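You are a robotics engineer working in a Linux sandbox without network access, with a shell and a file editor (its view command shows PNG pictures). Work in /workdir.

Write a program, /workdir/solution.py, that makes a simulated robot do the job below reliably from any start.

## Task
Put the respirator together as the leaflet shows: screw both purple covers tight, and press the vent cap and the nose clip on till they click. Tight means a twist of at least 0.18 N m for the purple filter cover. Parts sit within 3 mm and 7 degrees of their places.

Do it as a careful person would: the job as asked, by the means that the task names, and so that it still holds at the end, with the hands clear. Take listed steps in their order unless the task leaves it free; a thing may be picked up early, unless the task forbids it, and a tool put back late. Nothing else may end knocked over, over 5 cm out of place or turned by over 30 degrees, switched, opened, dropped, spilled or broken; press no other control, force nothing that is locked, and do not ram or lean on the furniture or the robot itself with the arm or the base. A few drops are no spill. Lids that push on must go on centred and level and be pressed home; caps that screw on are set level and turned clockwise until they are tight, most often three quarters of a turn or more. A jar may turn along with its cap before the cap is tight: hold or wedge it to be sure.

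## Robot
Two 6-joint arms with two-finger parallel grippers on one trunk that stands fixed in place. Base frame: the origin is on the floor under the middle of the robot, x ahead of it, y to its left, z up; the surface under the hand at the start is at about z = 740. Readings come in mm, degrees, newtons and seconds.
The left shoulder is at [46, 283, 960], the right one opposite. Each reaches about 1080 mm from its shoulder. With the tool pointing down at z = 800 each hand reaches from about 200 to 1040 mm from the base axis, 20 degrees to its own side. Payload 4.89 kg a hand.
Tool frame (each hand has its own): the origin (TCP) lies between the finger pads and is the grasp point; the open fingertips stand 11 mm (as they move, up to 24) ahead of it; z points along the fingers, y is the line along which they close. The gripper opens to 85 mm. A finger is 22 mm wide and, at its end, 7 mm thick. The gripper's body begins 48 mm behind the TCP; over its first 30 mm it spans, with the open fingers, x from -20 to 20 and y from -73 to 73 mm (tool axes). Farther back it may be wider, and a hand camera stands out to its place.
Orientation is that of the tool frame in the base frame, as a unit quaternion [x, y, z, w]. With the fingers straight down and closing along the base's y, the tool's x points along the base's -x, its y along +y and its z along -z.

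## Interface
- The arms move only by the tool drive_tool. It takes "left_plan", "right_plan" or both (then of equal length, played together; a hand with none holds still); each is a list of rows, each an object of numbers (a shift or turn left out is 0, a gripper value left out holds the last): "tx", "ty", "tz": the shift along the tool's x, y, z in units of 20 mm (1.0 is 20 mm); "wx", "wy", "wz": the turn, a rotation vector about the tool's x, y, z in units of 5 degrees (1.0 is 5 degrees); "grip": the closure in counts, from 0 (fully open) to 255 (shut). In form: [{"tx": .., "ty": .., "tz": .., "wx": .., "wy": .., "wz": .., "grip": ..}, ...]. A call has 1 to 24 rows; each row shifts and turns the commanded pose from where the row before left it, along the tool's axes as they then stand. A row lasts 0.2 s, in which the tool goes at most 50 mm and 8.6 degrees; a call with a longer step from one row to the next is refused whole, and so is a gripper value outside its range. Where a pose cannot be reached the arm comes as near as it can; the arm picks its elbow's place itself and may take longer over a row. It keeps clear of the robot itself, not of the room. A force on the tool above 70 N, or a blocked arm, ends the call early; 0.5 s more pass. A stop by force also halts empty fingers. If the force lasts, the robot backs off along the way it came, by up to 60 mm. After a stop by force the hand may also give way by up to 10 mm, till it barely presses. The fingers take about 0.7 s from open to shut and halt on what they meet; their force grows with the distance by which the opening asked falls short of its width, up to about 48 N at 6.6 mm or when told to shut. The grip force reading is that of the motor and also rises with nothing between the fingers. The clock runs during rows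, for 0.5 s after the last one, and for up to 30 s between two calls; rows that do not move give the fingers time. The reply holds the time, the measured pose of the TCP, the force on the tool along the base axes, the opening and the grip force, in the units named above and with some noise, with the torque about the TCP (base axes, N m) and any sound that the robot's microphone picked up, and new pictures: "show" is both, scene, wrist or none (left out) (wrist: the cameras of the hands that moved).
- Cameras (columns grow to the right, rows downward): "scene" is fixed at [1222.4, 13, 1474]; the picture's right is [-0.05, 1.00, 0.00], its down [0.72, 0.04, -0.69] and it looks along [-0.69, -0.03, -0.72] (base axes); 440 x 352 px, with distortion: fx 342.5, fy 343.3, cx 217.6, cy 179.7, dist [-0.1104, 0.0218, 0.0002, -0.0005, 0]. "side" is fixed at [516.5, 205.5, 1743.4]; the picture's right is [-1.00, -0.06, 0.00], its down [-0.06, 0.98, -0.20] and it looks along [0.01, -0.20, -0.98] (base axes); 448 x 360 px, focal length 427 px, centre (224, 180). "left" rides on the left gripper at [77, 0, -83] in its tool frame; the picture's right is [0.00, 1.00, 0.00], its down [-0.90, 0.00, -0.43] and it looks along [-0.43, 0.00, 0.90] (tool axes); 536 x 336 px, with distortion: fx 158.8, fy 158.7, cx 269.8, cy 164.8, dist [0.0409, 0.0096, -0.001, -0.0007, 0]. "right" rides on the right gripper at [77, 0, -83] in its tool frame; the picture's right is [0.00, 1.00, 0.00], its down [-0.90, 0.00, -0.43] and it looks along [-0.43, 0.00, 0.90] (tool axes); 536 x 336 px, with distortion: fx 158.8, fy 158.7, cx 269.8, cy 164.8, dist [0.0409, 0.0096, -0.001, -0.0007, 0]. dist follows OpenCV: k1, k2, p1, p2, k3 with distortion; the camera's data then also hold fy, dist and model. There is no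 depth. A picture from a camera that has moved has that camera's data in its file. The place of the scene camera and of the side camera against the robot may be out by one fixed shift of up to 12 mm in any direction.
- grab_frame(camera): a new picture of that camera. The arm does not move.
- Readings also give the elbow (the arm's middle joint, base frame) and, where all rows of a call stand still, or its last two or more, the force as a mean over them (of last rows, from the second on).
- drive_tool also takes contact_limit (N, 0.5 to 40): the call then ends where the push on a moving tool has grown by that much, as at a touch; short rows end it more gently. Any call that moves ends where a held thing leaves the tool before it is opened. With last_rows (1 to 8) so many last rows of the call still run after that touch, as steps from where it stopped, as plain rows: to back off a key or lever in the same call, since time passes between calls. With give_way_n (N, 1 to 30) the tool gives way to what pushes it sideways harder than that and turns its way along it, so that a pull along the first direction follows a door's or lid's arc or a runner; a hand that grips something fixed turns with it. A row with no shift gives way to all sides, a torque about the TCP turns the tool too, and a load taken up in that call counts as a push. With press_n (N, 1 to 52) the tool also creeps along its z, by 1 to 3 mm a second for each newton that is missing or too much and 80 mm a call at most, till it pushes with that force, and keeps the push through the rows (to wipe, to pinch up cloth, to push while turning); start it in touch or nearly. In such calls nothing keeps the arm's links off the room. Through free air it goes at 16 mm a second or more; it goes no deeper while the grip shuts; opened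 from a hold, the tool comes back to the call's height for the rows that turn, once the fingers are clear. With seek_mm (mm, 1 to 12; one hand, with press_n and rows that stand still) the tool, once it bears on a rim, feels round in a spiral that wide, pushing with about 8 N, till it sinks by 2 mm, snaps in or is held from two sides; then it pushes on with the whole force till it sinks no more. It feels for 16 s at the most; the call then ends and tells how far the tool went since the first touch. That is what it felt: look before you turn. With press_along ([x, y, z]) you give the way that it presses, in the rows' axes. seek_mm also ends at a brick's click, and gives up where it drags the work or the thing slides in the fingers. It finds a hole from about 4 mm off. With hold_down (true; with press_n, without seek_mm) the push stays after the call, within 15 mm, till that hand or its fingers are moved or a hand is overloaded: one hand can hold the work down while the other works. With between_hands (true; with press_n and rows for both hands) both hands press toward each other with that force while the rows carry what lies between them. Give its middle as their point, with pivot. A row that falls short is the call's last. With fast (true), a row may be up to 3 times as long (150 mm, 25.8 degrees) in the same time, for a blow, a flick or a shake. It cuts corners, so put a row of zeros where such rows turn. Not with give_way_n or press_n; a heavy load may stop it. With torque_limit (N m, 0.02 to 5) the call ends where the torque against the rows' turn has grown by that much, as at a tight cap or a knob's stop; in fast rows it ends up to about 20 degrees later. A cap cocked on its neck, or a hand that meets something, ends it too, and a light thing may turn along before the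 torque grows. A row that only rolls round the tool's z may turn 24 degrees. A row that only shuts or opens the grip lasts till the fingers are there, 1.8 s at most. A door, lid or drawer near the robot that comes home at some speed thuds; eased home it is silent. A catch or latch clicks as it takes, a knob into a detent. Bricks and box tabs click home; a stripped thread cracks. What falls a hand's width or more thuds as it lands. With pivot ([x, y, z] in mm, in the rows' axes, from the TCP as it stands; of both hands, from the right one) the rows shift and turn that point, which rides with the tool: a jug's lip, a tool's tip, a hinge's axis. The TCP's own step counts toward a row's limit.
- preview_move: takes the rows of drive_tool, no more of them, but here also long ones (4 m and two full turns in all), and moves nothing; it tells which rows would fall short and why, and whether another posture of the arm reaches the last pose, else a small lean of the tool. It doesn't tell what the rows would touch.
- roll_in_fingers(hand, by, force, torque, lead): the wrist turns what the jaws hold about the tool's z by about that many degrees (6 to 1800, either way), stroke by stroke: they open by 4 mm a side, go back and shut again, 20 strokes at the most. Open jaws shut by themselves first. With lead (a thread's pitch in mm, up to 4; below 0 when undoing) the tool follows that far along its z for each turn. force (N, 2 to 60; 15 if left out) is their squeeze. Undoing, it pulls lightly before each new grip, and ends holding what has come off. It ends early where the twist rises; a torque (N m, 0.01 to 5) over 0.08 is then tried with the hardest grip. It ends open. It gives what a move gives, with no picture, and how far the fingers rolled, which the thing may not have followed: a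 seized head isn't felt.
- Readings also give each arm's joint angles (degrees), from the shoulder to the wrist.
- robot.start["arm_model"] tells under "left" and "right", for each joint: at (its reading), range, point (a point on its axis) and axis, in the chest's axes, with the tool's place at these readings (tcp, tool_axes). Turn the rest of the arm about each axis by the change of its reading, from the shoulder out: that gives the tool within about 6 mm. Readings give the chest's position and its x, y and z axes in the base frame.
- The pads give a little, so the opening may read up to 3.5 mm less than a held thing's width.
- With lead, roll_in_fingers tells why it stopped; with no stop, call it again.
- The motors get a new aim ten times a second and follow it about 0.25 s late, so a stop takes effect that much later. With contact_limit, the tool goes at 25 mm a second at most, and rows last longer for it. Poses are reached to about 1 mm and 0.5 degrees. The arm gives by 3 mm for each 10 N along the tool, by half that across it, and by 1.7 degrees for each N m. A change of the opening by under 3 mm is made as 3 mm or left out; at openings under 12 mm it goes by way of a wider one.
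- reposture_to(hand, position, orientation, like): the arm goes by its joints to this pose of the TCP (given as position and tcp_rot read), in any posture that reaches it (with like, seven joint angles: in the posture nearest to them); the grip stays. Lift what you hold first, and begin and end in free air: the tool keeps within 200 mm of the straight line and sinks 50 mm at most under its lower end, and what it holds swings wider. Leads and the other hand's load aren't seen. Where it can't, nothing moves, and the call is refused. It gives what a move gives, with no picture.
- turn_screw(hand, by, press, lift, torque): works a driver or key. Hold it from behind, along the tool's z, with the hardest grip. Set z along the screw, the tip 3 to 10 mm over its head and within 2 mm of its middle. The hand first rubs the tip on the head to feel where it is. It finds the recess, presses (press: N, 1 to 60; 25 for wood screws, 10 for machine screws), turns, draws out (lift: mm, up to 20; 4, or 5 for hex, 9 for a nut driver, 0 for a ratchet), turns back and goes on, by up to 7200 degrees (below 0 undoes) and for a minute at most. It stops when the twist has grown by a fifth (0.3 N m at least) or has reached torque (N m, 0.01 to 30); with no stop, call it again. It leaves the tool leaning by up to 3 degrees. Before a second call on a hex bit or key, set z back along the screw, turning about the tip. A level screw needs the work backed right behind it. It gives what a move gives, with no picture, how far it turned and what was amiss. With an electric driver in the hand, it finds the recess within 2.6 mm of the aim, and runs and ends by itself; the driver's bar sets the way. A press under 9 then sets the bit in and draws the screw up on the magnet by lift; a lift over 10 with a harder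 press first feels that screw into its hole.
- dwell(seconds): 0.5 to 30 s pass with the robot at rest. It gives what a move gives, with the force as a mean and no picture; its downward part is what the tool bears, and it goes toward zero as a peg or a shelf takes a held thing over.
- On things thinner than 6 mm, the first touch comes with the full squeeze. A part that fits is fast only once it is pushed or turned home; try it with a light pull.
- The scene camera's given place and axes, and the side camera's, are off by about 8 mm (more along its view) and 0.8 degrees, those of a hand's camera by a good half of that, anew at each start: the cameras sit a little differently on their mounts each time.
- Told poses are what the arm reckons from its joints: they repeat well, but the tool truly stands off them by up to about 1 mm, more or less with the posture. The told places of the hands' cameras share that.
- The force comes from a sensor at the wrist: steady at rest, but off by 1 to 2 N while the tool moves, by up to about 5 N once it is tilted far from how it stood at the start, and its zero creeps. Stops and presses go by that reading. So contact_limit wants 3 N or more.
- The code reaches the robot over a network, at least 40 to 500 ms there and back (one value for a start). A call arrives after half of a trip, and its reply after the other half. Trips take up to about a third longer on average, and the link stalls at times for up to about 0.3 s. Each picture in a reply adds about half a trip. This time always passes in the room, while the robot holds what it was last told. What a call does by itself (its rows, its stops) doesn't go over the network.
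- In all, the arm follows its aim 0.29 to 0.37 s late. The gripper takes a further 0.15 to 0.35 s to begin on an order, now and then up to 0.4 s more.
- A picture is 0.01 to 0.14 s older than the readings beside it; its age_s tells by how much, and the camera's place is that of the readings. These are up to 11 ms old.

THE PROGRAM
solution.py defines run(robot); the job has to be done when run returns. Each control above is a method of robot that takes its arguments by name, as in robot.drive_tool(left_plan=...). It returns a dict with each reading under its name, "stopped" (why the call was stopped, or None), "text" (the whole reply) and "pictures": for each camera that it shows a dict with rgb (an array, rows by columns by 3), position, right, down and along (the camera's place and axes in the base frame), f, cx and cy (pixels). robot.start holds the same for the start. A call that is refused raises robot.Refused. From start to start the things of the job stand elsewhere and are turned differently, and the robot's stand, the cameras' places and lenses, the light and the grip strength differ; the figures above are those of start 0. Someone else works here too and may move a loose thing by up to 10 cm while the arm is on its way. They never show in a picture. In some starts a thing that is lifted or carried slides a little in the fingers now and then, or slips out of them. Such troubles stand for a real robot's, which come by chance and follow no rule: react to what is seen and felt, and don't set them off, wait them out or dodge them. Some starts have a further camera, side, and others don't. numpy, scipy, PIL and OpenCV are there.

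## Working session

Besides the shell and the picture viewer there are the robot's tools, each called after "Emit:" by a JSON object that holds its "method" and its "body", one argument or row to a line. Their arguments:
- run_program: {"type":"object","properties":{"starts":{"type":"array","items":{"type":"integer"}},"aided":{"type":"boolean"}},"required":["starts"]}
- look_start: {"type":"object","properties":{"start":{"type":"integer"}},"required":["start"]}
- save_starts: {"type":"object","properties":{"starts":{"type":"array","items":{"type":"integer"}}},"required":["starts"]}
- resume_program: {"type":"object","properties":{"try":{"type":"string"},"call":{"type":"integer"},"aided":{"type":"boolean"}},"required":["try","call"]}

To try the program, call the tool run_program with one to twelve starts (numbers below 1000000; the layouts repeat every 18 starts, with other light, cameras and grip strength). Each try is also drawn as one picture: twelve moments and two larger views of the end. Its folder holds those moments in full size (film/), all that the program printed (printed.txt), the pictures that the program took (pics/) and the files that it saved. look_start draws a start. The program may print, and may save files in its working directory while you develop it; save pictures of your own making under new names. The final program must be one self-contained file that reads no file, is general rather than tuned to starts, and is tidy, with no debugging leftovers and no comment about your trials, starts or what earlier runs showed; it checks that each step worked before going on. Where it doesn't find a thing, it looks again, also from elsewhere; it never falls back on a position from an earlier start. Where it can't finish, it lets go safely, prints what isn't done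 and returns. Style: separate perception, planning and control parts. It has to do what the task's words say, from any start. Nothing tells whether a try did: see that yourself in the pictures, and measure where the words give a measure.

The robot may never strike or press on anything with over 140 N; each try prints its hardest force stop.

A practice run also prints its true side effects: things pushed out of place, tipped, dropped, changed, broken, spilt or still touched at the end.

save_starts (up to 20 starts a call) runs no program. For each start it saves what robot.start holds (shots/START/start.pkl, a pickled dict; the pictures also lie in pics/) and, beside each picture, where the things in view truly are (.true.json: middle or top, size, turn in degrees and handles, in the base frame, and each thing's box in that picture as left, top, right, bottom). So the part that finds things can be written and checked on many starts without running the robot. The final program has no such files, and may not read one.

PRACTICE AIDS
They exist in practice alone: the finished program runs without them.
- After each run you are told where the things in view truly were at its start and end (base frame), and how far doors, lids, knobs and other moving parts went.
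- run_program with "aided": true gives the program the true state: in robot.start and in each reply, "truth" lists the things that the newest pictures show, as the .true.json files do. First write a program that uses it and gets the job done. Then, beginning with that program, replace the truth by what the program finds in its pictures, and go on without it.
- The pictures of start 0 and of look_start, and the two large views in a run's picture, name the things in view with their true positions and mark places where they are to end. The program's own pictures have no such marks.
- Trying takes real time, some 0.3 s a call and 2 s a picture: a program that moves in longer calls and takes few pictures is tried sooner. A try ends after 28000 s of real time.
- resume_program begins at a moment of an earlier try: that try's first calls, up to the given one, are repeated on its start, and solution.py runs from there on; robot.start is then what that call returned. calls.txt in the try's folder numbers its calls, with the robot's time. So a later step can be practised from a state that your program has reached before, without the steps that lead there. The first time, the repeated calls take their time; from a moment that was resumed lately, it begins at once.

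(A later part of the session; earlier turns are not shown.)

View /workdir/view/a.png

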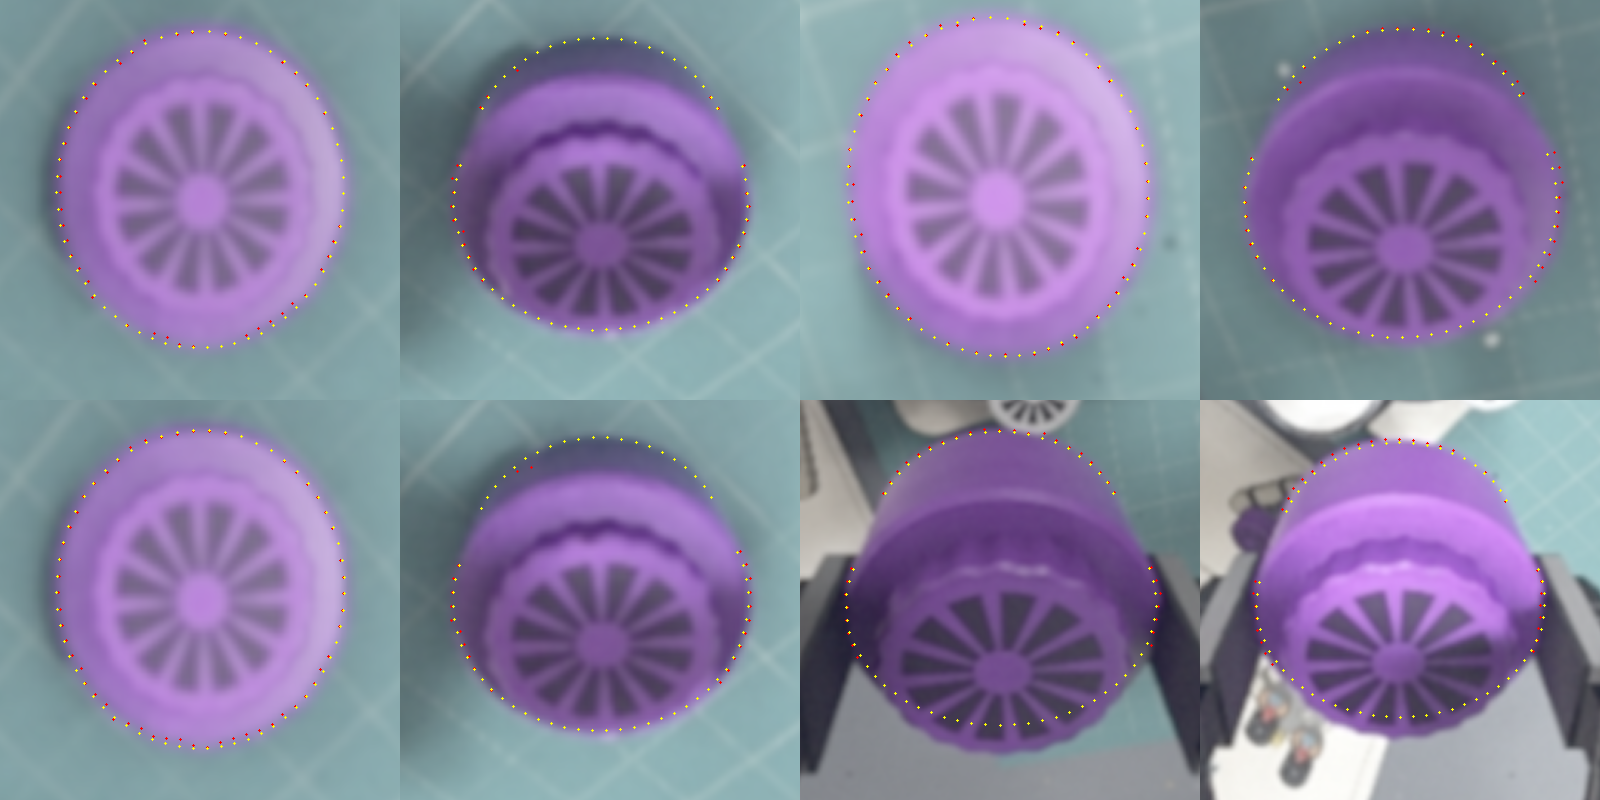

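```bash
cd /workdir && ls && wc -l src/* dev/* && cat build.sh && cat src/a_geometry.py src/b_view.py
```

```text
__pycache__
build.sh
dev
keep
mont.py
pics
runs
sheet.py
shots
solution.py
src
start0
t.py
tru.py
tru2.py
tru3.py
view
   160 src/a_geometry.py
   150 src/b_view.py
    99 src/b_w_mask.py
   113 src/b_x_parts.py
    50 src/b_y_scene.py
   173 src/c_planning.py
   153 src/d_control.py
   241 src/e_job.py
    62 dev/arm2.py
    48 dev/base.py
     0 dev/cal0.pkl
     0 dev/cal1.pkl
     0 dev/cal2.pkl
    49 dev/collect.py
    62 dev/core.py
     9 dev/dv.py
    13 dev/e1.py
     9 dev/e10.py
    27 dev/e2.py
    36 dev/e3.py
    35 dev/e4.py
    20 dev/e4lib.py
    10 dev/e5.py
    10 dev/e6.py
    24 dev/e7.py
    16 dev/e7lib.py
    13 dev/e8.py
    11 dev/e9.py
    23 dev/load.py
     1 dev/mounts.pkl
     4 dev/pics.py
    33 dev/reach.py
    21 dev/t_cal.py
    15 dev/t_cal2.py
    16 dev/t_cal3.py
    13 dev/t_col.py
    10 dev/t_cov.py
    15 dev/t_find.py
    23 dev/t_fit.py
    22 dev/t_fit2.py
    14 dev/t_lay.py
    11 dev/t_mask.py
    17 dev/t_plan.py
    15 dev/t_tilt.py
     9 dev/t_top.py
    49 dev/trace.py
    23 dev/vis.py
  1927 total
#!/bin/sh
cd /workdir; cat src/*.py > solution.py; [ "$1" = final ] || cat dev/trace.py >> solution.py; python3 -m py_compile solution.py && wc -l solution.py
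"""Puts a respirator together: valves, rings, nose clip, vent cap, cartridges, discs, covers.

Lengths are in mm, angles in degrees and forces in N, in the robot's base frame.
A pose is [x, y, z, yaw, lean_x, lean_y]: a place, a turn about the vertical, and then a tilt that
swings the downward axis toward the level vector `lean`, whose length is the angle.
"""
from dataclasses import dataclass
from functools import partial

import cv2
import numpy as np
from scipy.optimize import least_squares
from scipy.spatial.transform import Rotation

# ======================================================================================
# Geometry
# ======================================================================================

UP = np.array([0.0, 0.0, 1.0])
FLIP = np.diag([1.0, -1.0, -1.0])
CAMERA = np.array([77.0, 0.0, -83.0])       # a hand's camera, in the tool frame
TABLE = 740.0


def norm(v):
    return np.linalg.norm(v, axis=-1)


def unit(v):
    return v / np.maximum(norm(v), 1e-9)[..., None]


def wrap(angle, period=360.0):
    return (angle + period / 2) % period - period / 2


def bearing(angle):
    return np.array([np.cos(np.radians(angle)), np.sin(np.radians(angle))])


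def turn(degrees):
    return Rotation.from_rotvec(np.radians(degrees)).as_matrix()


def make_pose(xy, z, yaw=0.0, lean=(0.0, 0.0)):
    return np.array([xy[0], xy[1], z, yaw, lean[0], lean[1]], float)


def raised(pose, height):
    return pose + [0, 0, height, 0, 0, 0]


def axes(pose):
    """Axes of a thing at this pose; its z points up."""
    return turn([pose[5], -pose[4], 0]) @ turn([0, 0, pose[3]])


def tool_axes(pose):
    """Axes of a tool at this pose; its z points down and its camera lies toward the yaw."""
    return axes(pose) @ FLIP


def pose_from_axes(place, frame, near_yaw=0.0):
    lean = -unit(frame[:2, 2]) * np.degrees(np.arccos(np.clip(frame[2, 2], -1, 1)))
    level = turn([lean[1], -lean[0], 0]).T @ frame
    yaw = np.degrees(np.arctan2(level[1, 0], level[0, 0]))
    return np.r_[place, near_yaw + wrap(yaw - near_yaw), lean]


def to_world(pose, points):
    return np.asarray(points, float) @ axes(pose).T + pose[:3]


def to_local(pose, points):
    return (np.asarray(points, float) - pose[:3]) @ axes(pose)


def compose(pose, local):
    """A pose that is given in the frame of another."""
    return pose_from_axes(to_world(pose, local[:3]), axes(pose) @ axes(local), pose[3] + local[3])


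def relative(pose, other):
    """The other pose in the frame of this one."""
    return pose_from_axes(to_local(pose, other[:3]), axes(pose).T @ axes(other), other[3] - pose[3])


def turned_to(pose, yaw):
    return np.r_[pose[:3], yaw, pose[4:]]


def circle(radius, z, count=60):
    """Points of a circle and their outward normals."""
    out = np.c_[bearing(np.arange(count) * 360 / count).T, np.zeros(count)]
    return out * radius + z * UP, out


def rounded(width, depth, radius, z, step=3.0):
    """Points of a rectangle with round corners and their outward normals."""
    points, normals = [], []
    for side in range(4):
        a, b = (width / 2, depth / 2) if side % 2 == 0 else (depth / 2, width / 2)
        count = max(1, round(2 * (b - radius) / step))
        along = ((np.arange(count) + 0.5) / count * 2 - 1) * (b - radius)
        bend = max(2, round(radius * np.pi / 2 / step))
        arc = np.c_[bearing((np.arange(bend) + 0.5) * 90 / bend).T, np.zeros(bend)]
        frame = turn([0, 0, 90 * side]).T
        points += [np.c_[np.full(count, a), along, np.full(count, z)] @ frame,
                   (arc * radius + [a - radius, b - radius, z]) @ frame]
        normals += [np.tile(frame[0], (count, 1)), arc @ frame]
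    return np.vstack(points), np.vstack(normals)


def tip_ahead(opening):
    """How far the fingertips stand ahead of the TCP."""
    return np.interp(opening, [0, 18.4, 32.4, 45.4, 58.3, 72.4, 85.3], [24.2, 24.2, 23.4, 21.9, 19.3, 15.6, 11.0])


class Reach:
    """Closed-form reach of one arm, from the model that the robot gives."""

    def __init__(self, start, side):
        model = start["arm_model"][side]
        chest, origin = np.array(start["chest axes"]).T, np.array(start["chest position"])
        point, axis = np.array(model["point"]) @ chest.T + origin, np.array(model["axis"]) @ chest.T
        across = axis[1]
        self.base = np.r_[point[0, :2], point[1, 2]]
        self.span = sum(norm(np.cross(point[b] - point[a], across)) for a, b in ((1, 3), (3, 4)))
        self.offset = (point[6] - point[0]) @ across
        self.link = abs((point[6] - point[5]) @ axis[5])
        self.tool = abs((chest @ model["tcp"] + origin - point[5]) @ axis[6])
        self.roll_limit = model["range"][6][1]
        self.roll_sense = np.sign((chest @ model["tcp"] + origin - point[5]) @ axis[6])

    def _wrist(self, pose):
        down = tool_axes(pose)[:, 2]
        wrist = pose[:3] - self.tool * down - self.base
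        heading = np.degrees(np.arctan2(wrist[1], wrist[0]) - np.arcsin(np.clip(self.offset / norm(wrist[:2]), -1, 1)))
        across = np.r_[bearing(heading + 90), 0]
        return wrist - self.link * unit(np.cross(down, across)) - self.offset * across, heading

    def heading(self, xy):
        """Bearing along which the arm stretches to this place."""
        return self._wrist(make_pose(xy, TABLE))[1]

    def roll(self, pose):
        """Angle of the last joint, clockwise from above."""
        return self._wrist(pose)[1] + 180 - pose[3]

    def yaws(self, xy, through, step):
        """The yaws, `step` apart and passing through a given one, that the wrist's range holds at this place."""
        middle = self.heading(xy) + 180
        return middle + wrap(through + np.arange(0, 360, step) - middle)

    def slack(self, pose):
        """Length that the arm has to spare at this pose; far below zero where the wrist can't roll so far."""
        if abs(self.roll(pose)) > self.roll_limit - 9:
            return -999.0
        return self.span - norm(self._wrist(pose)[0])


# ======================================================================================
# Perception
# ======================================================================================

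X, Y, Z, YAW, LEAN_X, LEAN_Y = np.eye(6)    # the ways in which a pose can change
FINGER_ROW = 180                            # below this row a hand's picture may show its own fingers


class View:
    """A picture with its camera; `tool` is the pose of the hand that carries the camera."""

    def __init__(self, picture, mount=np.zeros(6), tool=None):
        self.tool = tool
        self.focal = np.array([picture["f"], picture.get("fy", picture["f"])])
        self.centre = np.array([picture["cx"], picture["cy"]])
        self.distortion = np.array(picture.get("dist", np.zeros(5)), float)
        self.told_eye = np.array(picture["position"], float)
        left, _, right = np.linalg.svd(np.column_stack([picture["right"], picture["down"], picture["along"]]))
        self.told_frame = left @ right
        self.set_mount(mount)
        self.image = cv2.GaussianBlur(picture["rgb"].astype(np.float32), (0, 0), 0.6)
        self.board = self._board_colour()

    def _board_colour(self):
        colours = self.image[::3, ::3].reshape(-1, 3)
        strength = (colours[:, 1] - colours[:, 0] - abs(colours[:, 2] - colours[:, 1])) / level(colours)
        teal = colours[strength > max(0.6 * np.percentile(strength, 97), 0.08)]
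        return np.median(teal, axis=0) if len(teal) > 50 else np.array([100.0, 150.0, 150.0])

    def set_mount(self, mount):
        self.eye = self.told_eye + self.told_frame @ mount[:3]
        self.frame = self.told_frame @ turn(mount[3:])

    def project(self, points):
        local = (np.asarray(points, float) - self.eye) @ self.frame
        depth = np.maximum(local[..., 2], 1e-3)
        x, y = local[..., 0] / depth, local[..., 1] / depth
        k1, k2, p1, p2, k3 = self.distortion
        r2 = np.minimum(x * x + y * y, 5)
        gain = 1 + r2 * (k1 + r2 * (k2 + r2 * k3))
        return np.stack([x * gain + 2 * p1 * x * y + p2 * (r2 + 2 * x * x),
                         y * gain + p1 * (r2 + 2 * y * y) + 2 * p2 * x * y], -1) * self.focal + self.centre

    def sees(self, points):
        rows = self.image.shape[0] if self.tool is None else FINGER_ROW
        pixels = self.project(points)
        return np.all((pixels > 2) & (pixels < [self.image.shape[1] - 3, rows - 3]), axis=-1)

    def sample(self, pixels):
        flat = np.clip(pixels, -9, 9999).astype(np.float32).reshape(pixels.shape[0], -1, 2)
        colours = cv2.remap(self.image, flat, None, cv2.INTER_CUBIC, borderMode=cv2.BORDER_REPLICATE)
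        return np.maximum(colours, 0).reshape(*pixels.shape[:-1], 3)

    def tint(self, name, colours):
        """How much of a named tint colours have, from 0 to 1, with the board's colour as the yardstick."""
        (r, g, b), (r0, g0, b0) = (np.moveaxis(c / level(c)[..., None], -1, 0) for c in (colours, self.board))
        b = b + g0 - b0
        teal = (g - r) / (g0 - r0)
        values = {
            "teal": lambda: np.minimum(2.5 * teal - 0.75, 2 - 10 * abs(b - g)),
            "plain": lambda: np.minimum(1.75 - 2.5 * teal, 2 - 6 * np.maximum(r - g, abs(b - g))),
            "blue": lambda: np.minimum((b - g - 0.04) / 0.08, (g - r - 0.1) / 0.1),
            "warm": lambda: np.minimum((r - b - 0.05) / 0.1, (g - b - 0.03) / 0.06),
            "purple": lambda: np.minimum((r - g - 0.04) / 0.1, (b - g - 0.1) / 0.15),
        }
        return np.clip(values[name](), 0, 1).astype(np.float32)

    def brightness(self, colours):
        """Against the board's, as a logarithm."""
        return np.log(level(colours) / level(self.board)).astype(np.float32)


def level(colours):
    return colours.mean(-1) + 15


def grid(pose, width, depth, cell, z=0.0):
    """Points that cover a level rectangle, as the rows and columns of a top view."""
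    x, y = np.meshgrid(*(np.arange(-(size // (2 * cell)), size // (2 * cell) + 1) * cell for size in (width, depth)))
    return to_world(pose, np.dstack([x, y, np.full(x.shape, z)]))


def mean_over(image, shape):
    """At each place of a top view, the mean over a shape that is centred there."""
    return cv2.filter2D(image, -1, shape.astype(np.float32) / max(shape.sum(), 1), borderType=cv2.BORDER_REPLICATE)


def box_distance(points, width, depth, radius=0.0):
    """Signed distance from a rectangle with round corners."""
    excess = np.abs(points[..., :2]) - [width / 2 - radius, depth / 2 - radius]
    return norm(np.maximum(excess, 0)) + np.minimum(excess.max(-1), 0) - radius


class Edges:
    """The edges that a view shows near an outline, which is given as points and normals in a thing's own frame.

    `judge` rates the colours on the inner and outer side of an edge; `reach` is how many pixels off it may lie.
    """

    def __init__(self, view, pose, points, normals, judge, reach, usable):
        self.view, self.points = view, points
        pixels, ahead, outside = (view.project(to_world(pose, points + 0.1 * shift))
                                  for shift in (0, np.cross(UP, normals), normals))
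        self.across = unit(ahead - pixels)[:, ::-1] * [1, -1]
        self.across *= np.sign(((outside - pixels) * self.across).sum(1))[:, None]
        steps = np.arange(-reach - 3, reach + 3.01, 0.5)
        profile = view.sample(pixels[:, None] + steps[:, None] * self.across[:, None])
        inner, outer, steps = profile[:, :-8], profile[:, 8:], steps[4:-4]
        slope = np.abs(((profile[:, 3:-5] - profile[:, 5:-3]) * unit(inner - outer)).sum(2))
        fitting = np.clip(judge(inner, outer), 0, 1)
        peak = np.zeros(slope.shape, bool)
        peak[:, 1:-1] = (slope[:, 1:-1] >= slope[:, :-2]) & (slope[:, 1:-1] > slope[:, 2:]) & (slope[:, 1:-1] > 2)
        score = peak * np.sqrt(slope) * fitting * np.exp(-0.5 * (steps / reach) ** 2)
        row, best = np.arange(len(pixels)), np.clip(score.argmax(1), 1, len(steps) - 2)
        before, top, after = (slope[row, best + k] for k in (-1, 0, 1))
        shift = steps[best] + np.clip(0.25 * (before - after) / np.minimum(before - 2 * top + after, -1e-6), -0.5, 0.5)
        self.pixels = pixels + shift[:, None] * self.across
        self.weight = fitting[row, best] * (score[row, best] > 0) * np.minimum(1, top / 8) * usable

    def offsets(self, pose):
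        return ((self.view.project(to_world(pose, self.points)) - self.pixels) * self.across).sum(1)

    def misfit(self, pose):
        return (self.offsets(pose) * self.weight)[self.weight > 0]

    def share(self, pose):
        """Part of the outline that lies on an edge."""
        return np.mean((self.weight > 0.2) & (np.abs(self.offsets(pose)) < 0.7))


def fit_outline(views, pose, find, free, reaches=(3.0, 2.0, 1.5)):
    """Moves a pose along the rows of `free` till the edges that `find` gives fit. Also tells each view's share."""
    for reach in reaches:
        edges = [find(view, pose, reach) for view in views]

        def residuals(change):
            return np.concatenate([edge.misfit(pose + change @ free) for edge in edges] + [0.01 * change])

        pose = pose + least_squares(residuals, np.zeros(len(free)), loss="cauchy", f_scale=0.2 * reach).x @ free
    return pose, np.array([edge.share(pose) for edge in edges])


def hidden(eye, points, discs, margin=0.0):
    """Whether level discs (x, y, z, radius) stand between the eye and these points."""
    behind = np.zeros(points.shape[:-1], bool)
    for x, y, z, radius in discs:
        share = ((z - points[..., 2]) / (eye[2] - points[..., 2]))[..., None]
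        behind |= (norm((points + share * (eye - points))[..., :2] - (x, y)) < radius + margin) & (share[..., 0] > 0)
    return behind
```

```bash
cd /workdir && cat src/b_w_mask.py src/b_x_parts.py src/b_y_scene.py
```

```text
# ---- The board and the mask. Their poses, and those of loose parts, lie at their feet. ----

BOARD = (760.0, 330.0)
BOARD_HEIGHT = 9.0
PLATE = (150.0, 160.0, 20.5)                # the white plate that the mask is strapped to
PLATE_HEIGHT = 18.2
PLATE_OUTLINE = rounded(*PLATE, PLATE_HEIGHT)
CUPS, VENT, NOSE = ((46.0, 0.0), (-46.0, 0.0)), (0.0, -52.0), (0.0, 46.0)
RIM = 80.0
MASK_BODY = ([(0, -12, 20, 58), (0, 20, 20, 40), (0, 45, 20, 27), (0, -4, 50, 42),        # level discs: x, y, z, radius
              (*NOSE, 45, 17), (*NOSE, 62, 15), (*VENT, 50, 19), (*VENT, 68, 17)]
             + [(*cup, z, 30) for cup in CUPS for z in (50, 65, RIM)])


def find_board(views):
    """The board's rough pose, with its y pointing away from the robot, or None."""
    cell = 8.0
    points = grid(make_pose((650, 0), TABLE + BOARD_HEIGHT), 1500, 1700, cell)
    seen = [view.sees(points) for view in views]
    teal = sum(view.tint("teal", view.sample(view.project(points))) * part for view, part in zip(views, seen))
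    teal = (teal / np.maximum(sum(seen), 1)).astype(np.float32)
    offsets = grid(np.zeros(6), 900, 900, cell)
    best, found = 0.2, None
    for yaw in np.arange(0, 180, 1.5):
        distance = box_distance(to_local(make_pose((0, 0), 0, yaw), offsets), *BOARD)
        score = mean_over(teal, distance < 0) - 0.3 * mean_over(teal, (distance > 0) & (distance < 30))
        if score.max() > best:
            best, place = score.max(), points.reshape(-1, 3)[score.argmax()]
            found = make_pose(place, place[2], yaw if bearing(yaw + 90) @ place[:2] > 0 else yaw + 180)
    return found


def match_mask(view, near, span, yaws, discs):
    """Searches a top view around a pose for the mask's light plate and dark body. Gives a score and the pose."""
    cell = 2.5
    points = grid(make_pose(near, near[2]), 2 * span + 260, 2 * span + 260, cell, PLATE_HEIGHT)
    colours, seen = view.sample(view.project(points)), view.sees(points)
    teal = np.where(seen, view.tint("teal", colours), 0.5).astype(np.float32)
    light = (np.clip(view.brightness(colours), -0.8, 0.3) * seen).astype(np.float32)
    patch = grid(make_pose(near, near[2]), 260, 260, cell, PLATE_HEIGHT)
    best = (-np.inf, near)
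    for yaw in yaws:
        pose = make_pose(near, near[2], yaw)
        eye, local = to_local(pose, view.eye), to_local(pose, patch)
        distance, body, bare_body = box_distance(local, *PLATE), hidden(eye, local, discs), hidden(eye, local, MASK_BODY)
        plate, around = (distance < 0) & ~body, (distance > 0) & (distance < 14) & ~body
        score = mean_over(teal, around) - mean_over(teal, plate) + mean_over(light, plate) - mean_over(light, bare_body)
        score[norm(points[..., :2] - near[:2]) > span] = -np.inf
        best = max(best, (score.max(), make_pose(points.reshape(-1, 3)[score.argmax()], near[2], yaw)), key=lambda b: b[0])
    return best


def plate_edges(view, mask, reach, discs):
    """The plate's edges that face away from the camera: there nothing but its top meets the board."""
    def judge(inner, outer):
        return np.minimum(2 * (view.tint("plain", inner) - view.tint("plain", outer)) - 0.3,
                          (view.brightness(inner) - view.brightness(outer) + 0.25) / 0.15)

    (points, normals), eye = PLATE_OUTLINE, to_local(mask, view.eye)
    usable = (((eye - points) * normals).sum(1) < -3) & view.sees(to_world(mask, points)) & ~hidden(eye, points, discs, 1.5)
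    return Edges(view, mask, points, normals, judge, reach, usable)


def fit_mask(view, mask, discs):
    pose, shares = fit_outline([view], mask, partial(plate_edges, discs=discs), [X, Y, YAW])
    return pose, shares[0]


def calibrate(views, mask, discs):
    """Finds how a hand's camera sits on its mount, and the mask's pose, from several views of the plate."""
    yaws = mask[3] + np.arange(-9, 10, 3)
    edges = [plate_edges(view, fit_mask(view, match_mask(view, mask, 35, yaws, discs)[1], discs)[0], 2.0, discs)
             for view in views]

    def placed(values):
        for view in views:
            view.set_mount(values[:6])
        return mask + [values[6], values[7], 0, values[8], 0, 0]

    def residuals(values):
        pose = placed(values)
        return np.concatenate([edge.misfit(pose) for edge in edges] + [0.05 * values[:6]])

    values = np.zeros(9)
    for scale in (3.0, 0.6, 0.3):
        values = least_squares(residuals, values, loss="cauchy", f_scale=scale).x
        edges = [plate_edges(view, placed(values), 1.5 + scale / 2, discs) for view in views]
    return values[:6], placed(values), np.array([edge.share(placed(values)) for edge in edges])


def pin_contrast(view, mask):
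    """How clearly the mask's two nose pins and its vent post stand out as light spots."""
    contrast = 0.0
    for spot in ((-9.0, NOSE[1], 67.0), (9.0, NOSE[1], 67.0), (*VENT, 75.0)):
        middle, around = (view.brightness(view.sample(view.project(to_world(mask, circle(radius, 0, 12)[0] + spot))))
                          for radius in (1.0, 6.0))
        contrast += np.clip(middle.mean() - np.median(around), -0.3, 0.3)
    return contrast


# ---- Loose parts. ----

@dataclass(frozen=True)
class Kind:
    """A kind of part. Its outline lies `face` above its foot."""
    name: str
    count: int
    tint: str
    width: float
    face: float
    height: float
    length: float = 0.0                     # of a part that isn't round
    bore: float = 0.0
    spokes: tuple = ()                      # radii between which its top has dark slots
    knob: float = 0.0                       # width of what rises above the outline
    stand: float = 0.0                      # height of the rails that it is laid out on

    @property
    def radius(self):
        return np.hypot(self.width, self.length) / 2

    def distance(self, points):
        """Signed distance from the outline."""
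        if self.length:
            return box_distance(points, self.length, self.width, 5.0)
        return norm(points[..., :2]) - self.width / 2

    def outline(self):
        if self.length:
            return rounded(self.length, self.width, 5.0, self.face, 2.0)
        return circle(self.width / 2, self.face)


VALVE = Kind("valve disc", 3, "blue", 24.0, 1.7, 11.0, knob=12.0)
RING = Kind("sealing ring", 2, "warm", 51.3, 5.0, 5.0, bore=31.0, stand=8.0)
CLIP = Kind("nose clip", 1, "warm", 20.0, 11.0, 12.0, length=40.0)
CAP = Kind("vent cap", 1, "plain", 39.0, 19.5, 21.0, spokes=(6.0, 15.0))
CARTRIDGE = Kind("filter cartridge", 2, "plain", 52.0, 26.0, 26.0, spokes=(8.0, 20.0))
DISC = Kind("filter disc", 2, "plain", 46.0, 5.0, 5.0, stand=8.0)
COVER = Kind("filter cover", 2, "purple", 66.0, 26.5, 41.0, knob=48.0)
KINDS = (VALVE, RING, CLIP, CAP, CARTRIDGE, DISC, COVER)


@dataclass(eq=False)
class Part:
    kind: Kind
    pose: np.ndarray
    score: float = 1.0


def match_part(view, kind, points, yaws):
    """For each yaw, how well each place of a top view fits as the middle of a part's outline."""
    colours = view.sample(view.project(points))
    tint, light = view.tint(kind.tint, colours), view.brightness(colours)
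    scores = []
    for yaw in yaws:
        offsets = grid(make_pose((0, 0), 0, -yaw), kind.radius * 2 + 20, kind.radius * 2 + 20, norm(points[0, 1] - points[0, 0]))
        distance, radius = kind.distance(offsets), norm(offsets)
        inside, around = (distance < -1) & (radius >= kind.bore / 2), (distance > 3) & (distance < 9)
        fits = mean_over(tint, inside)
        if kind.tint == "plain":
            first, last = kind.spokes or (6.0, 17.0)
            for angle in range(0, 360, 90):
                side = offsets[..., :2] @ bearing(angle) >= 0.6 * radius
                rim = mean_over(light, inside & side & (radius > last))
                slots = rim - mean_over(light, side & (radius > first) & (radius < last))
                lighter = rim - mean_over(light, around & side)
                shows = (slots + 0.02) / 0.1 if kind.spokes else np.minimum(1.5 - np.abs(slots) / 0.1, lighter / 0.1)
                fits = np.min([fits, shows, 2 * mean_over(tint, inside & side) - 1], axis=0)
        scores.append(np.maximum(fits, 0) * (1 - mean_over(tint, around)))
    return np.array(scores)


def find_parts(views, area, size, cell=2.0):
    """All parts that views from above show in an area, the clearest first."""
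    found = []
    for kind in KINDS:
        points = grid(area, size[0] + 90, size[1] + 90, cell, kind.stand + kind.face)
        yaws = np.arange(0, 180, 15) if kind.length else [0]
        scores, total = 0, 0
        for view in views:
            slant = norm((view.eye - points)[..., :2]) / (view.eye - points)[..., 2]
            whole = cv2.erode(view.sees(points).astype(np.uint8), np.ones((int(kind.width / cell) + 1,) * 2))
            weight = whole * np.exp(-(slant / 0.5) ** 2)
            scores, total = scores + match_part(view, kind, points, yaws) * weight, total + weight
        scores = scores / np.maximum(total, 0.02)
        best = scores.max(0) * (box_distance(to_local(area, points), *size) < 0)
        for row, column in np.argwhere((best > 0.2) & (best == cv2.dilate(best, np.ones((7, 7))))):
            pose = make_pose(points[row, column], area[2] + kind.stand, area[3] + yaws[scores[:, row, column].argmax()])
            found.append(Part(kind, pose, best[row, column]))
    parts = []
    for part in sorted(found, key=lambda part: -part.score):
        if all(norm((part.pose - other.pose)[:2]) > 0.4 * (part.kind.width + other.kind.width) for other in parts):
            parts.append(part)
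    return parts


def part_edges(view, pose, reach, kind):
    """A part's silhouette: its foot where its side faces the camera, and its face elsewhere."""
    def judge(inner, outer):
        differs = np.maximum(1 - view.tint(kind.tint, outer), (view.brightness(inner) - view.brightness(outer) - 0.05) / 0.15)
        return 2 * view.tint(kind.tint, inner) * np.minimum(differs, 1) - 0.3

    (points, normals), eye = kind.outline(), to_local(pose, view.eye)
    points[((eye - points) * normals).sum(1) > 0, 2] = 0
    knob = [(0, 0, z, kind.knob / 2) for z in np.linspace(kind.face + 1, kind.height, 3) if kind.knob]
    return Edges(view, pose, points, normals, judge, reach, ~hidden(eye, points, knob, 1.5))


def fit_part(views, kind, pose, free):
    return fit_outline(views, pose, partial(part_edges, kind=kind), free + [YAW] * bool(kind.length))


def measure_part(views, part, floor):
    """Fits a loose part to close views. It lies level on the board or its rails unless the views clearly disagree."""
    kind = part.kind
    fits = [fit_part(views, kind, make_pose(part.pose, floor + height, part.pose[3]), [X, Y]) for height in {0.0, kind.stand}]
    pose, shares = max(fits, key=lambda fit: fit[1].mean())
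    if len(views) > 1:
        leans = [part.pose[4:]] + [30 * bearing(angle) for angle in range(0, 360, 90) if shares.min() < 0.7]
        free, free_shares = max((fit_part(views, kind, np.r_[part.pose[:4], lean], [X, Y, Z, LEAN_X, LEAN_Y]) for lean in leans),
                                key=lambda fit: fit[1].mean())
        if norm(free[4:]) > 12 or abs(free[2] - pose[2]) > 4:
            pose, shares = free, free_shares
    return pose, shares.min()


class Scene:
    """What is known of the board, the mask and the parts."""

    def __init__(self, board):
        self.board, self.mask = board, None
        self.parts, self.rails = [], []
        self.discs = list(MASK_BODY)        # the mask with what is fitted to it

    @property
    def floor(self):
        return self.board[2]

    def note_parts(self, views, area, size, forget):
        """Enters the parts that these views show in an area, and drops others within `forget` of its middle."""
        found = [part for part in find_parts(views, area, size)
                 if box_distance(to_local(self.mask, part.pose[:3]), *PLATE) > 0
                 and box_distance(to_local(self.board, part.pose[:3]), *BOARD) < 40]
        self.parts = found + [old for old in self.parts if norm((old.pose - area)[:2]) > forget
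                              and all(norm((old.pose - new.pose)[:2]) > 20 for new in found)]

    def note_mask(self, view):
        """Follows the mask; tells whether this view shows it well enough to aim by."""
        for yaws in (np.arange(-8, 9, 4), np.arange(-60, 61, 4)):
            rough = match_mask(view, self.mask, 130, self.mask[3] + yaws, self.discs)[1]
            pose, share = fit_mask(view, rough, self.discs)
            if share > 0.2:
                self.mask = pose
                return norm((pose[:3] - view.eye)[:2]) < 45
        return False

    def note_fitted(self, step):
        self.discs += [(*step.xy, step.foot + z, step.kind.radius) for z in (0, step.kind.face)]
        if step.kind.knob:
            self.discs.append((*step.xy, step.foot + step.kind.height, step.kind.knob / 2))
```

```bash
cd /workdir && cat src/c_planning.py src/d_control.py
```

```text
# ======================================================================================
# Planning
# ======================================================================================

TRAVEL = 170.0                              # height of a travelling TCP over the board
HOVER = 50.0                                # length of the straight way to and from a grasp or a seat
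SPARE = 8.0                                 # reach that an arm is to keep in hand


@dataclass(frozen=True)
class Handling:
    """How a kind of part is held: openings of the fingers, and how high over its foot their tips stand."""
    wide: float
    shut: float
    holding: float
    loose: float
    tips: float
    tamp: float                             # opening with which the fingertips press it home
    forces: tuple                           # pushes to try on it, in this order
    clicks: bool = False


HANDLING = {
    VALVE: Handling(19.0, 9.0, 12.0, 20.0, 2.2, 0.0, (6, 12)),
    RING: Handling(64.0, 42.0, 42.0, 58.0, -1.5, 27.0, (6, 12)),
    CLIP: Handling(34.0, 16.0, 20.0, 29.0, 3.0, 0.0, (20, 35, 45, 52), clicks=True),
    CAP: Handling(54.0, 35.5, 39.0, 48.0, 10.0, 0.0, (20, 35, 45, 52), clicks=True),
    CARTRIDGE: Handling(68.0, 48.5, 52.0, 61.0, 15.0, 0.0, (20, 35, 50)),
    DISC: Handling(60.0, 43.0, 46.0, 55.0, 1.5, 15.0, (5,)),
    COVER: Handling(82.0, 61.0, 66.0, 76.0, 15.0, 0.0, (5,)),
}


@dataclass(frozen=True)
class Step:
    """A part's place on the mask. Its foot is set down at the height `rest`, and is home at `foot`."""
    kind: Kind
    where: str
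    xy: tuple
    rest: float
    foot: float

    def seat(self, mask, height):
        return compose(mask, make_pose(self.xy, height))


def in_cups(kind, rest, foot):
    return [Step(kind, f"{name} cup", cup, rest, foot) for name, cup in zip(("first", "second"), CUPS)]


STEPS = (in_cups(VALVE, 68.0, 68.0) + [Step(VALVE, "vent", VENT, 70.0, 70.0)] + in_cups(RING, 81.5, 68.0)
         + [Step(CLIP, "nose", NOSE, 63.0, 62.0), Step(CAP, "vent", VENT, 65.0, 64.0)]
         + in_cups(CARTRIDGE, 76.5, 73.0) + in_cups(DISC, 97.5, 97.0) + in_cups(COVER, 80.0, 74.0))


def hand_hull(opening):
    """Points on the outside of a gripper and its camera, in the tool frame."""
    points = [(x, y, z) for x, y, z in np.array([[20, 73, -48], [45, 60, -80]])]
    for back in (0, 7, 14, 24, 34, 44, 54):
        thick, half = 7 + 0.65 * np.clip(back - 14, 0, 40), 11 + 0.4 * max(back - 25, 0)
        points += [(half, opening / 2 + y, tip_ahead(opening) - back) for y in (0, thick)]
    points = np.vstack([np.array(points) * [x, y, 1] for x in (-1, 0, 1) for y in (-1, 1)])
    return np.vstack([points] + [CAMERA + [x, y, 15] for x in (-25, 0, 25) for y in (-45, -15, 15, 45)])


def clearance(scene, tool, opening, skip=None):
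    """Room between a hand and the mask, the loose parts, and the leaflet that slopes up behind the board."""
    points = hand_hull(opening) @ tool_axes(tool).T + tool[:3]
    on_board = to_local(scene.board, points)
    room = [np.maximum((BOARD[1] / 2 + 7 - on_board[:, 1]) * 0.82 + on_board[:, 2] * 0.57, on_board[:, 2] - 270)]
    if scene.mask is not None:
        local = to_local(scene.mask, points)
        room.append(np.maximum(box_distance(local, *PLATE), local[:, 2] - PLATE_HEIGHT))
        room += [np.maximum(norm(local[:, :2] - (x, y)) - radius, local[:, 2] - z) for x, y, z, radius in scene.discs]
    for part in scene.parts:
        if part is not skip:
            local = to_local(part.pose, points)
            room.append(np.maximum(part.kind.distance(local), local[:, 2] - part.kind.height))
    return np.min(room)


def plan_view(scene, reach, point, height, yaw, slant=0.0):
    """A pose that puts the camera straight over a point, with about this yaw, or None."""
    options = []
    for option in reach.yaws(point, yaw, 15):
        for lean in range(0, 36, 4):
            pose = make_pose((0, 0), 0, option, lean * bearing(reach.heading(point)) + slant * bearing(option))
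            pose[:3] = np.r_[point[:2], scene.floor + height] - tool_axes(pose) @ CAMERA + np.r_[10 * bearing(option), 0]
            if reach.slack(pose) > SPARE and pose[4:] @ bearing(option) > -3:
                options.append((abs(wrap(option - yaw)) / 30 + lean / 6, pose))
                break
    options.sort(key=lambda option: option[0])
    return next((pose for _, pose in options if clearance(scene, pose, 85) > 25), None)


def hover(tool, part):
    """Where a hand waits over a part or a seat."""
    return tool + np.r_[HOVER * axes(part)[:, 2], 0, 0, 0]


def workable(reach, tool, part):
    return min(reach.slack(tool), reach.slack(hover(tool, part))) > SPARE


def plan_hold(kind, foot, lean):
    """The tool's pose in the frame of a part, when it leans about the line along which the fingers close."""
    handling = HANDLING[kind]
    tips = max(handling.tips, 0.7 - max(foot, 0)) + 11 * np.sin(np.radians(abs(lean)))
    hold = make_pose((0, 0), tips, 0, (lean, 0))
    return hold + np.r_[axes(hold)[:, 2] * tip_ahead(handling.holding), 0, 0, 0]


def plan_grasp(scene, reach, part, yaw):
    """The tool's pose and its hold on a part, with much room, little lean and about this yaw, or None."""
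    kind, best, found = part.kind, -np.inf, None
    uphill = np.degrees(np.arctan2(part.pose[5], part.pose[4])) if norm(part.pose[4:]) else None
    yaws = (reach.yaws(part.pose, part.pose[3], 180) if kind.length else
            reach.yaws(part.pose, uphill, 180) if uphill is not None else reach.yaws(part.pose, 0, 10))
    for option in yaws:
        outward = np.sign(bearing(option) @ bearing(reach.heading(part.pose)))
        for lean in range(0, 41, 4):
            hold = plan_hold(kind, part.pose[2] - scene.floor, lean * outward)
            tool = compose(turned_to(part.pose, option), hold)
            if workable(reach, tool, part.pose):
                room = min(clearance(scene, tool, HANDLING[kind].wide, part), 8)
                worth = room + 3 * min(room - 1, 0) - lean / 2 - 4 * (lean > 0) - abs(option - yaw) / 180
                if worth > best and room > -3:
                    best, found = worth, (tool, hold)
                break
    return found


def plan_setting(scene, reach, kind, place, hold, yaw, any_yaw=False):
    """The tool's pose that brings a held part to a place, with much room and about this yaw, or None."""
    options = []
    for option in reach.yaws(place, place[3], 180 if kind.length and not any_yaw else 15):
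        tool = compose(turned_to(place, option), hold)
        if workable(reach, tool, place):
            options.append((min(clearance(scene, tool, HANDLING[kind].loose), 5) - abs(option - yaw) / 180, tool))
    return max(options, key=lambda option: option[0])[1] if options else None


def plan_free_spot(scene, kind, reaches):
    """A place on the board with much room around it, that all these arms reach with ease."""
    points = grid(scene.board, *BOARD, 10.0).reshape(-1, 3)
    room = [-box_distance(to_local(scene.board, points), *BOARD), box_distance(to_local(scene.mask, points), *PLATE) - 25]
    room += [norm((points - part.pose[:3])[:, :2]) - part.kind.radius for part in scene.parts]
    room += [norm(points[:, :2] - rail) - 28 for rail in scene.rails]
    room = np.min(room, axis=0)
    for index in np.argsort(-room):
        above = make_pose(points[index], scene.floor + TRAVEL)
        if all(reach.slack(turned_to(above, reach.heading(above) + 180)) > 3 * SPARE for reach in reaches):
            return make_pose(above, scene.floor) if room[index] > kind.radius + 5 else None
    return None


def plan_route(scene, reach, start, goal):
    """Poses that lead up, across and down; the high ones are drawn in as far as the arm needs."""
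    def high(pose):
        pose = raised(pose, max(scene.floor + TRAVEL - pose[2], 0))
        inward = np.r_[-bearing(reach.heading(pose)), 0, 0, 0, 0]
        return next((pose + inward * k for k in range(0, 120, 5) if reach.slack(pose + inward * k) > SPARE), pose)

    if norm((goal - start)[:3]) < 20 and norm((goal - start)[3:]) < 15:
        return [goal]
    return [high(start), high(goal), goal]


def plan_parking(reach):
    """A pose beside the shoulder, out of the other arm's way."""
    return make_pose(reach.base[:2] + [360, 60 * np.sign(reach.base[1])], TABLE + 340, 180)

# ======================================================================================
# Control
# ======================================================================================

GIVE = 0.4                                  # mm by which an arm yields along the tool for each newton
TIGHT = 0.42                                # N m; well over the twist that counts as tight


class Blocked(Exception):
    """A move that should have been free was stopped."""


class Dropped(Exception):
    """The held part left the fingers."""


class Hand:
    """One arm with its gripper and camera."""

    def __init__(self, robot, side):
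        self.robot, self.side = robot, side
        self.reach = Reach(robot.start, side)
        self.reply = robot.start
        self.aim = self.pose                        # the commanded pose, as far as it is known
        self.mount = np.zeros(6)                    # how the camera sits off its told place
        self.clicked = False

    def read(self, name):
        return np.array(self.reply[f"{self.side}_{name}"], float)

    @property
    def pose(self):
        frame = Rotation.from_quat(self.read("tcp_rot")).as_matrix() @ FLIP
        place = self.read("position")
        return pose_from_axes(place, frame, self.reach.heading(place) + 180 - self.roll)

    @property
    def roll(self):
        return self.reach.roll_sense * self.read("joint angles")[-1]

    @property
    def opening(self):
        return float(self.read("gripper_width"))

    def _take(self, reply):
        self.reply = reply
        heard = " ".join(line for line in reply["text"].splitlines() if "heard" in line)
        self.clicked |= "snap" in heard or "click" in heard
        return reply["stopped"]

    def _drive(self, rows, **options):
        stopped = self._take(self.robot.drive_tool(**{self.side + "_plan": rows}, **options))
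        if stopped and "left the tool" in stopped:
            self.aim = self.pose
            raise Dropped()
        return stopped

    def _rows(self, path, step):
        rows, at = [], self.aim
        for goal in path:
            change = goal - at
            count = int(np.ceil(max(norm(change[:3]) / step, norm(change[3:]) / 7.5, 0.01)))
            for _ in range(count):
                frame, after = tool_axes(at), at + change / count
                spin = Rotation.from_matrix(frame.T @ tool_axes(after)).as_rotvec(degrees=True)
                values = np.r_[(after - at)[:3] @ frame / 20, spin / 5]
                rows.append(dict(zip(("tx", "ty", "tz", "wx", "wy", "wz"), values.tolist())))
                at = after
        return rows

    def _follow(self, path, step, **options):
        rows = self._rows(path, step)
        for first in range(0, len(rows), 24):
            stopped = self._drive(rows[first:first + 24], **options)
            if stopped:
                self.aim = self.pose
                return stopped
        self.aim = np.array(path[-1], float)
        return None

    def move(self, *path, step=45.0):
        """Goes through poses in free air, and learns from where the tool ends what was truly commanded."""
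        if self._follow(path, step):
            raise Blocked("the hand met something on its way")
        error = self.pose - self.aim
        if norm(error[:3]) > 10 or norm(error[3:]) > 6:
            self.aim = self.pose
            raise Blocked("the arm fell short")
        self.aim = self.aim + error * np.repeat([1 if norm(error[:3]) > 1.5 else 0.3, 1 if norm(error[3:]) > 1 else 0.3], 3)

    def settle(self, goal):
        """Makes up for what a move has missed."""
        for _ in range(3):
            self.move(goal)
            if norm((self.pose - goal)[:3]) < 0.6:
                break

    def feel(self, goal, step=2.0, force=4.0):
        """Goes straight toward a pose and stops at a touch, which it tells."""
        start = self.aim
        if not self._follow([goal], step, contact_limit=force):
            return False
        way = unit((goal - start)[:3])
        self.aim = np.r_[start[:3] + way * ((self.pose - start)[:3] @ way), goal[3:]]
        return True

    def press(self, force, rows=({},) * 4, **options):
        """Pushes along the fingers while the rows run. Gives the pose under that push and why it was stopped."""
        stopped = self._drive(list(rows), press_n=force, **options)
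        pose = self.pose
        self.aim = np.r_[pose[:3] + GIVE * max(self.read("ft_force")[2], 0) * tool_axes(pose)[:, 2], pose[3], self.aim[4:]]
        return pose, stopped

    def grip(self, opening):
        counts = np.interp(opening, [0, 4.3, 11.2, 18.4, 32.4, 45.4, 58.3, 72.4, 85.3],
                           [255, 240, 220, 200, 160, 120, 80, 40, 0])
        self._drive([{"grip": float(counts)}])

    def rest(self):
        self._take(self.robot.dwell(seconds=0.5))

    def look(self):
        self.rest()
        return View(self.robot.grab_frame(camera=self.side)["pictures"][self.side], self.mount, self.pose)

    def screw(self, loose, most=1200.0):
        """Turns a held cap clockwise until it is tight, and tells the turn, or None.

        It pushes all the while, so that the work can't turn along.
        """
        limit, turned, careful = self.reach.roll_limit - 12, 0.0, 0
        idle = self.read("moment")[2]
        self.grip(0)
        while turned < most:
            before = self.roll
            if limit - before < 20:
                pose = self.pose
                self.move(pose)
                self.grip(loose)
                self.move(turned_to(pose, pose[3] + before + limit))
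                self.settle(turned_to(pose, pose[3] + before + limit))
                self.grip(0)
            elif careful:
                self.press(18, [{"wz": 0.3}] * 2 + [{}] * 2)
                careful -= 1
            else:
                rows = [{"wz": 2.0}] * min(int((limit - before) / 10), 22) + [{}] * 2
                careful = 15 * bool(self.press(12, rows, torque_limit=0.2)[1])
            turned += max(self.roll - before, 0)
            if self.read("moment")[2] - idle > TIGHT:
                return turned
        return None
```

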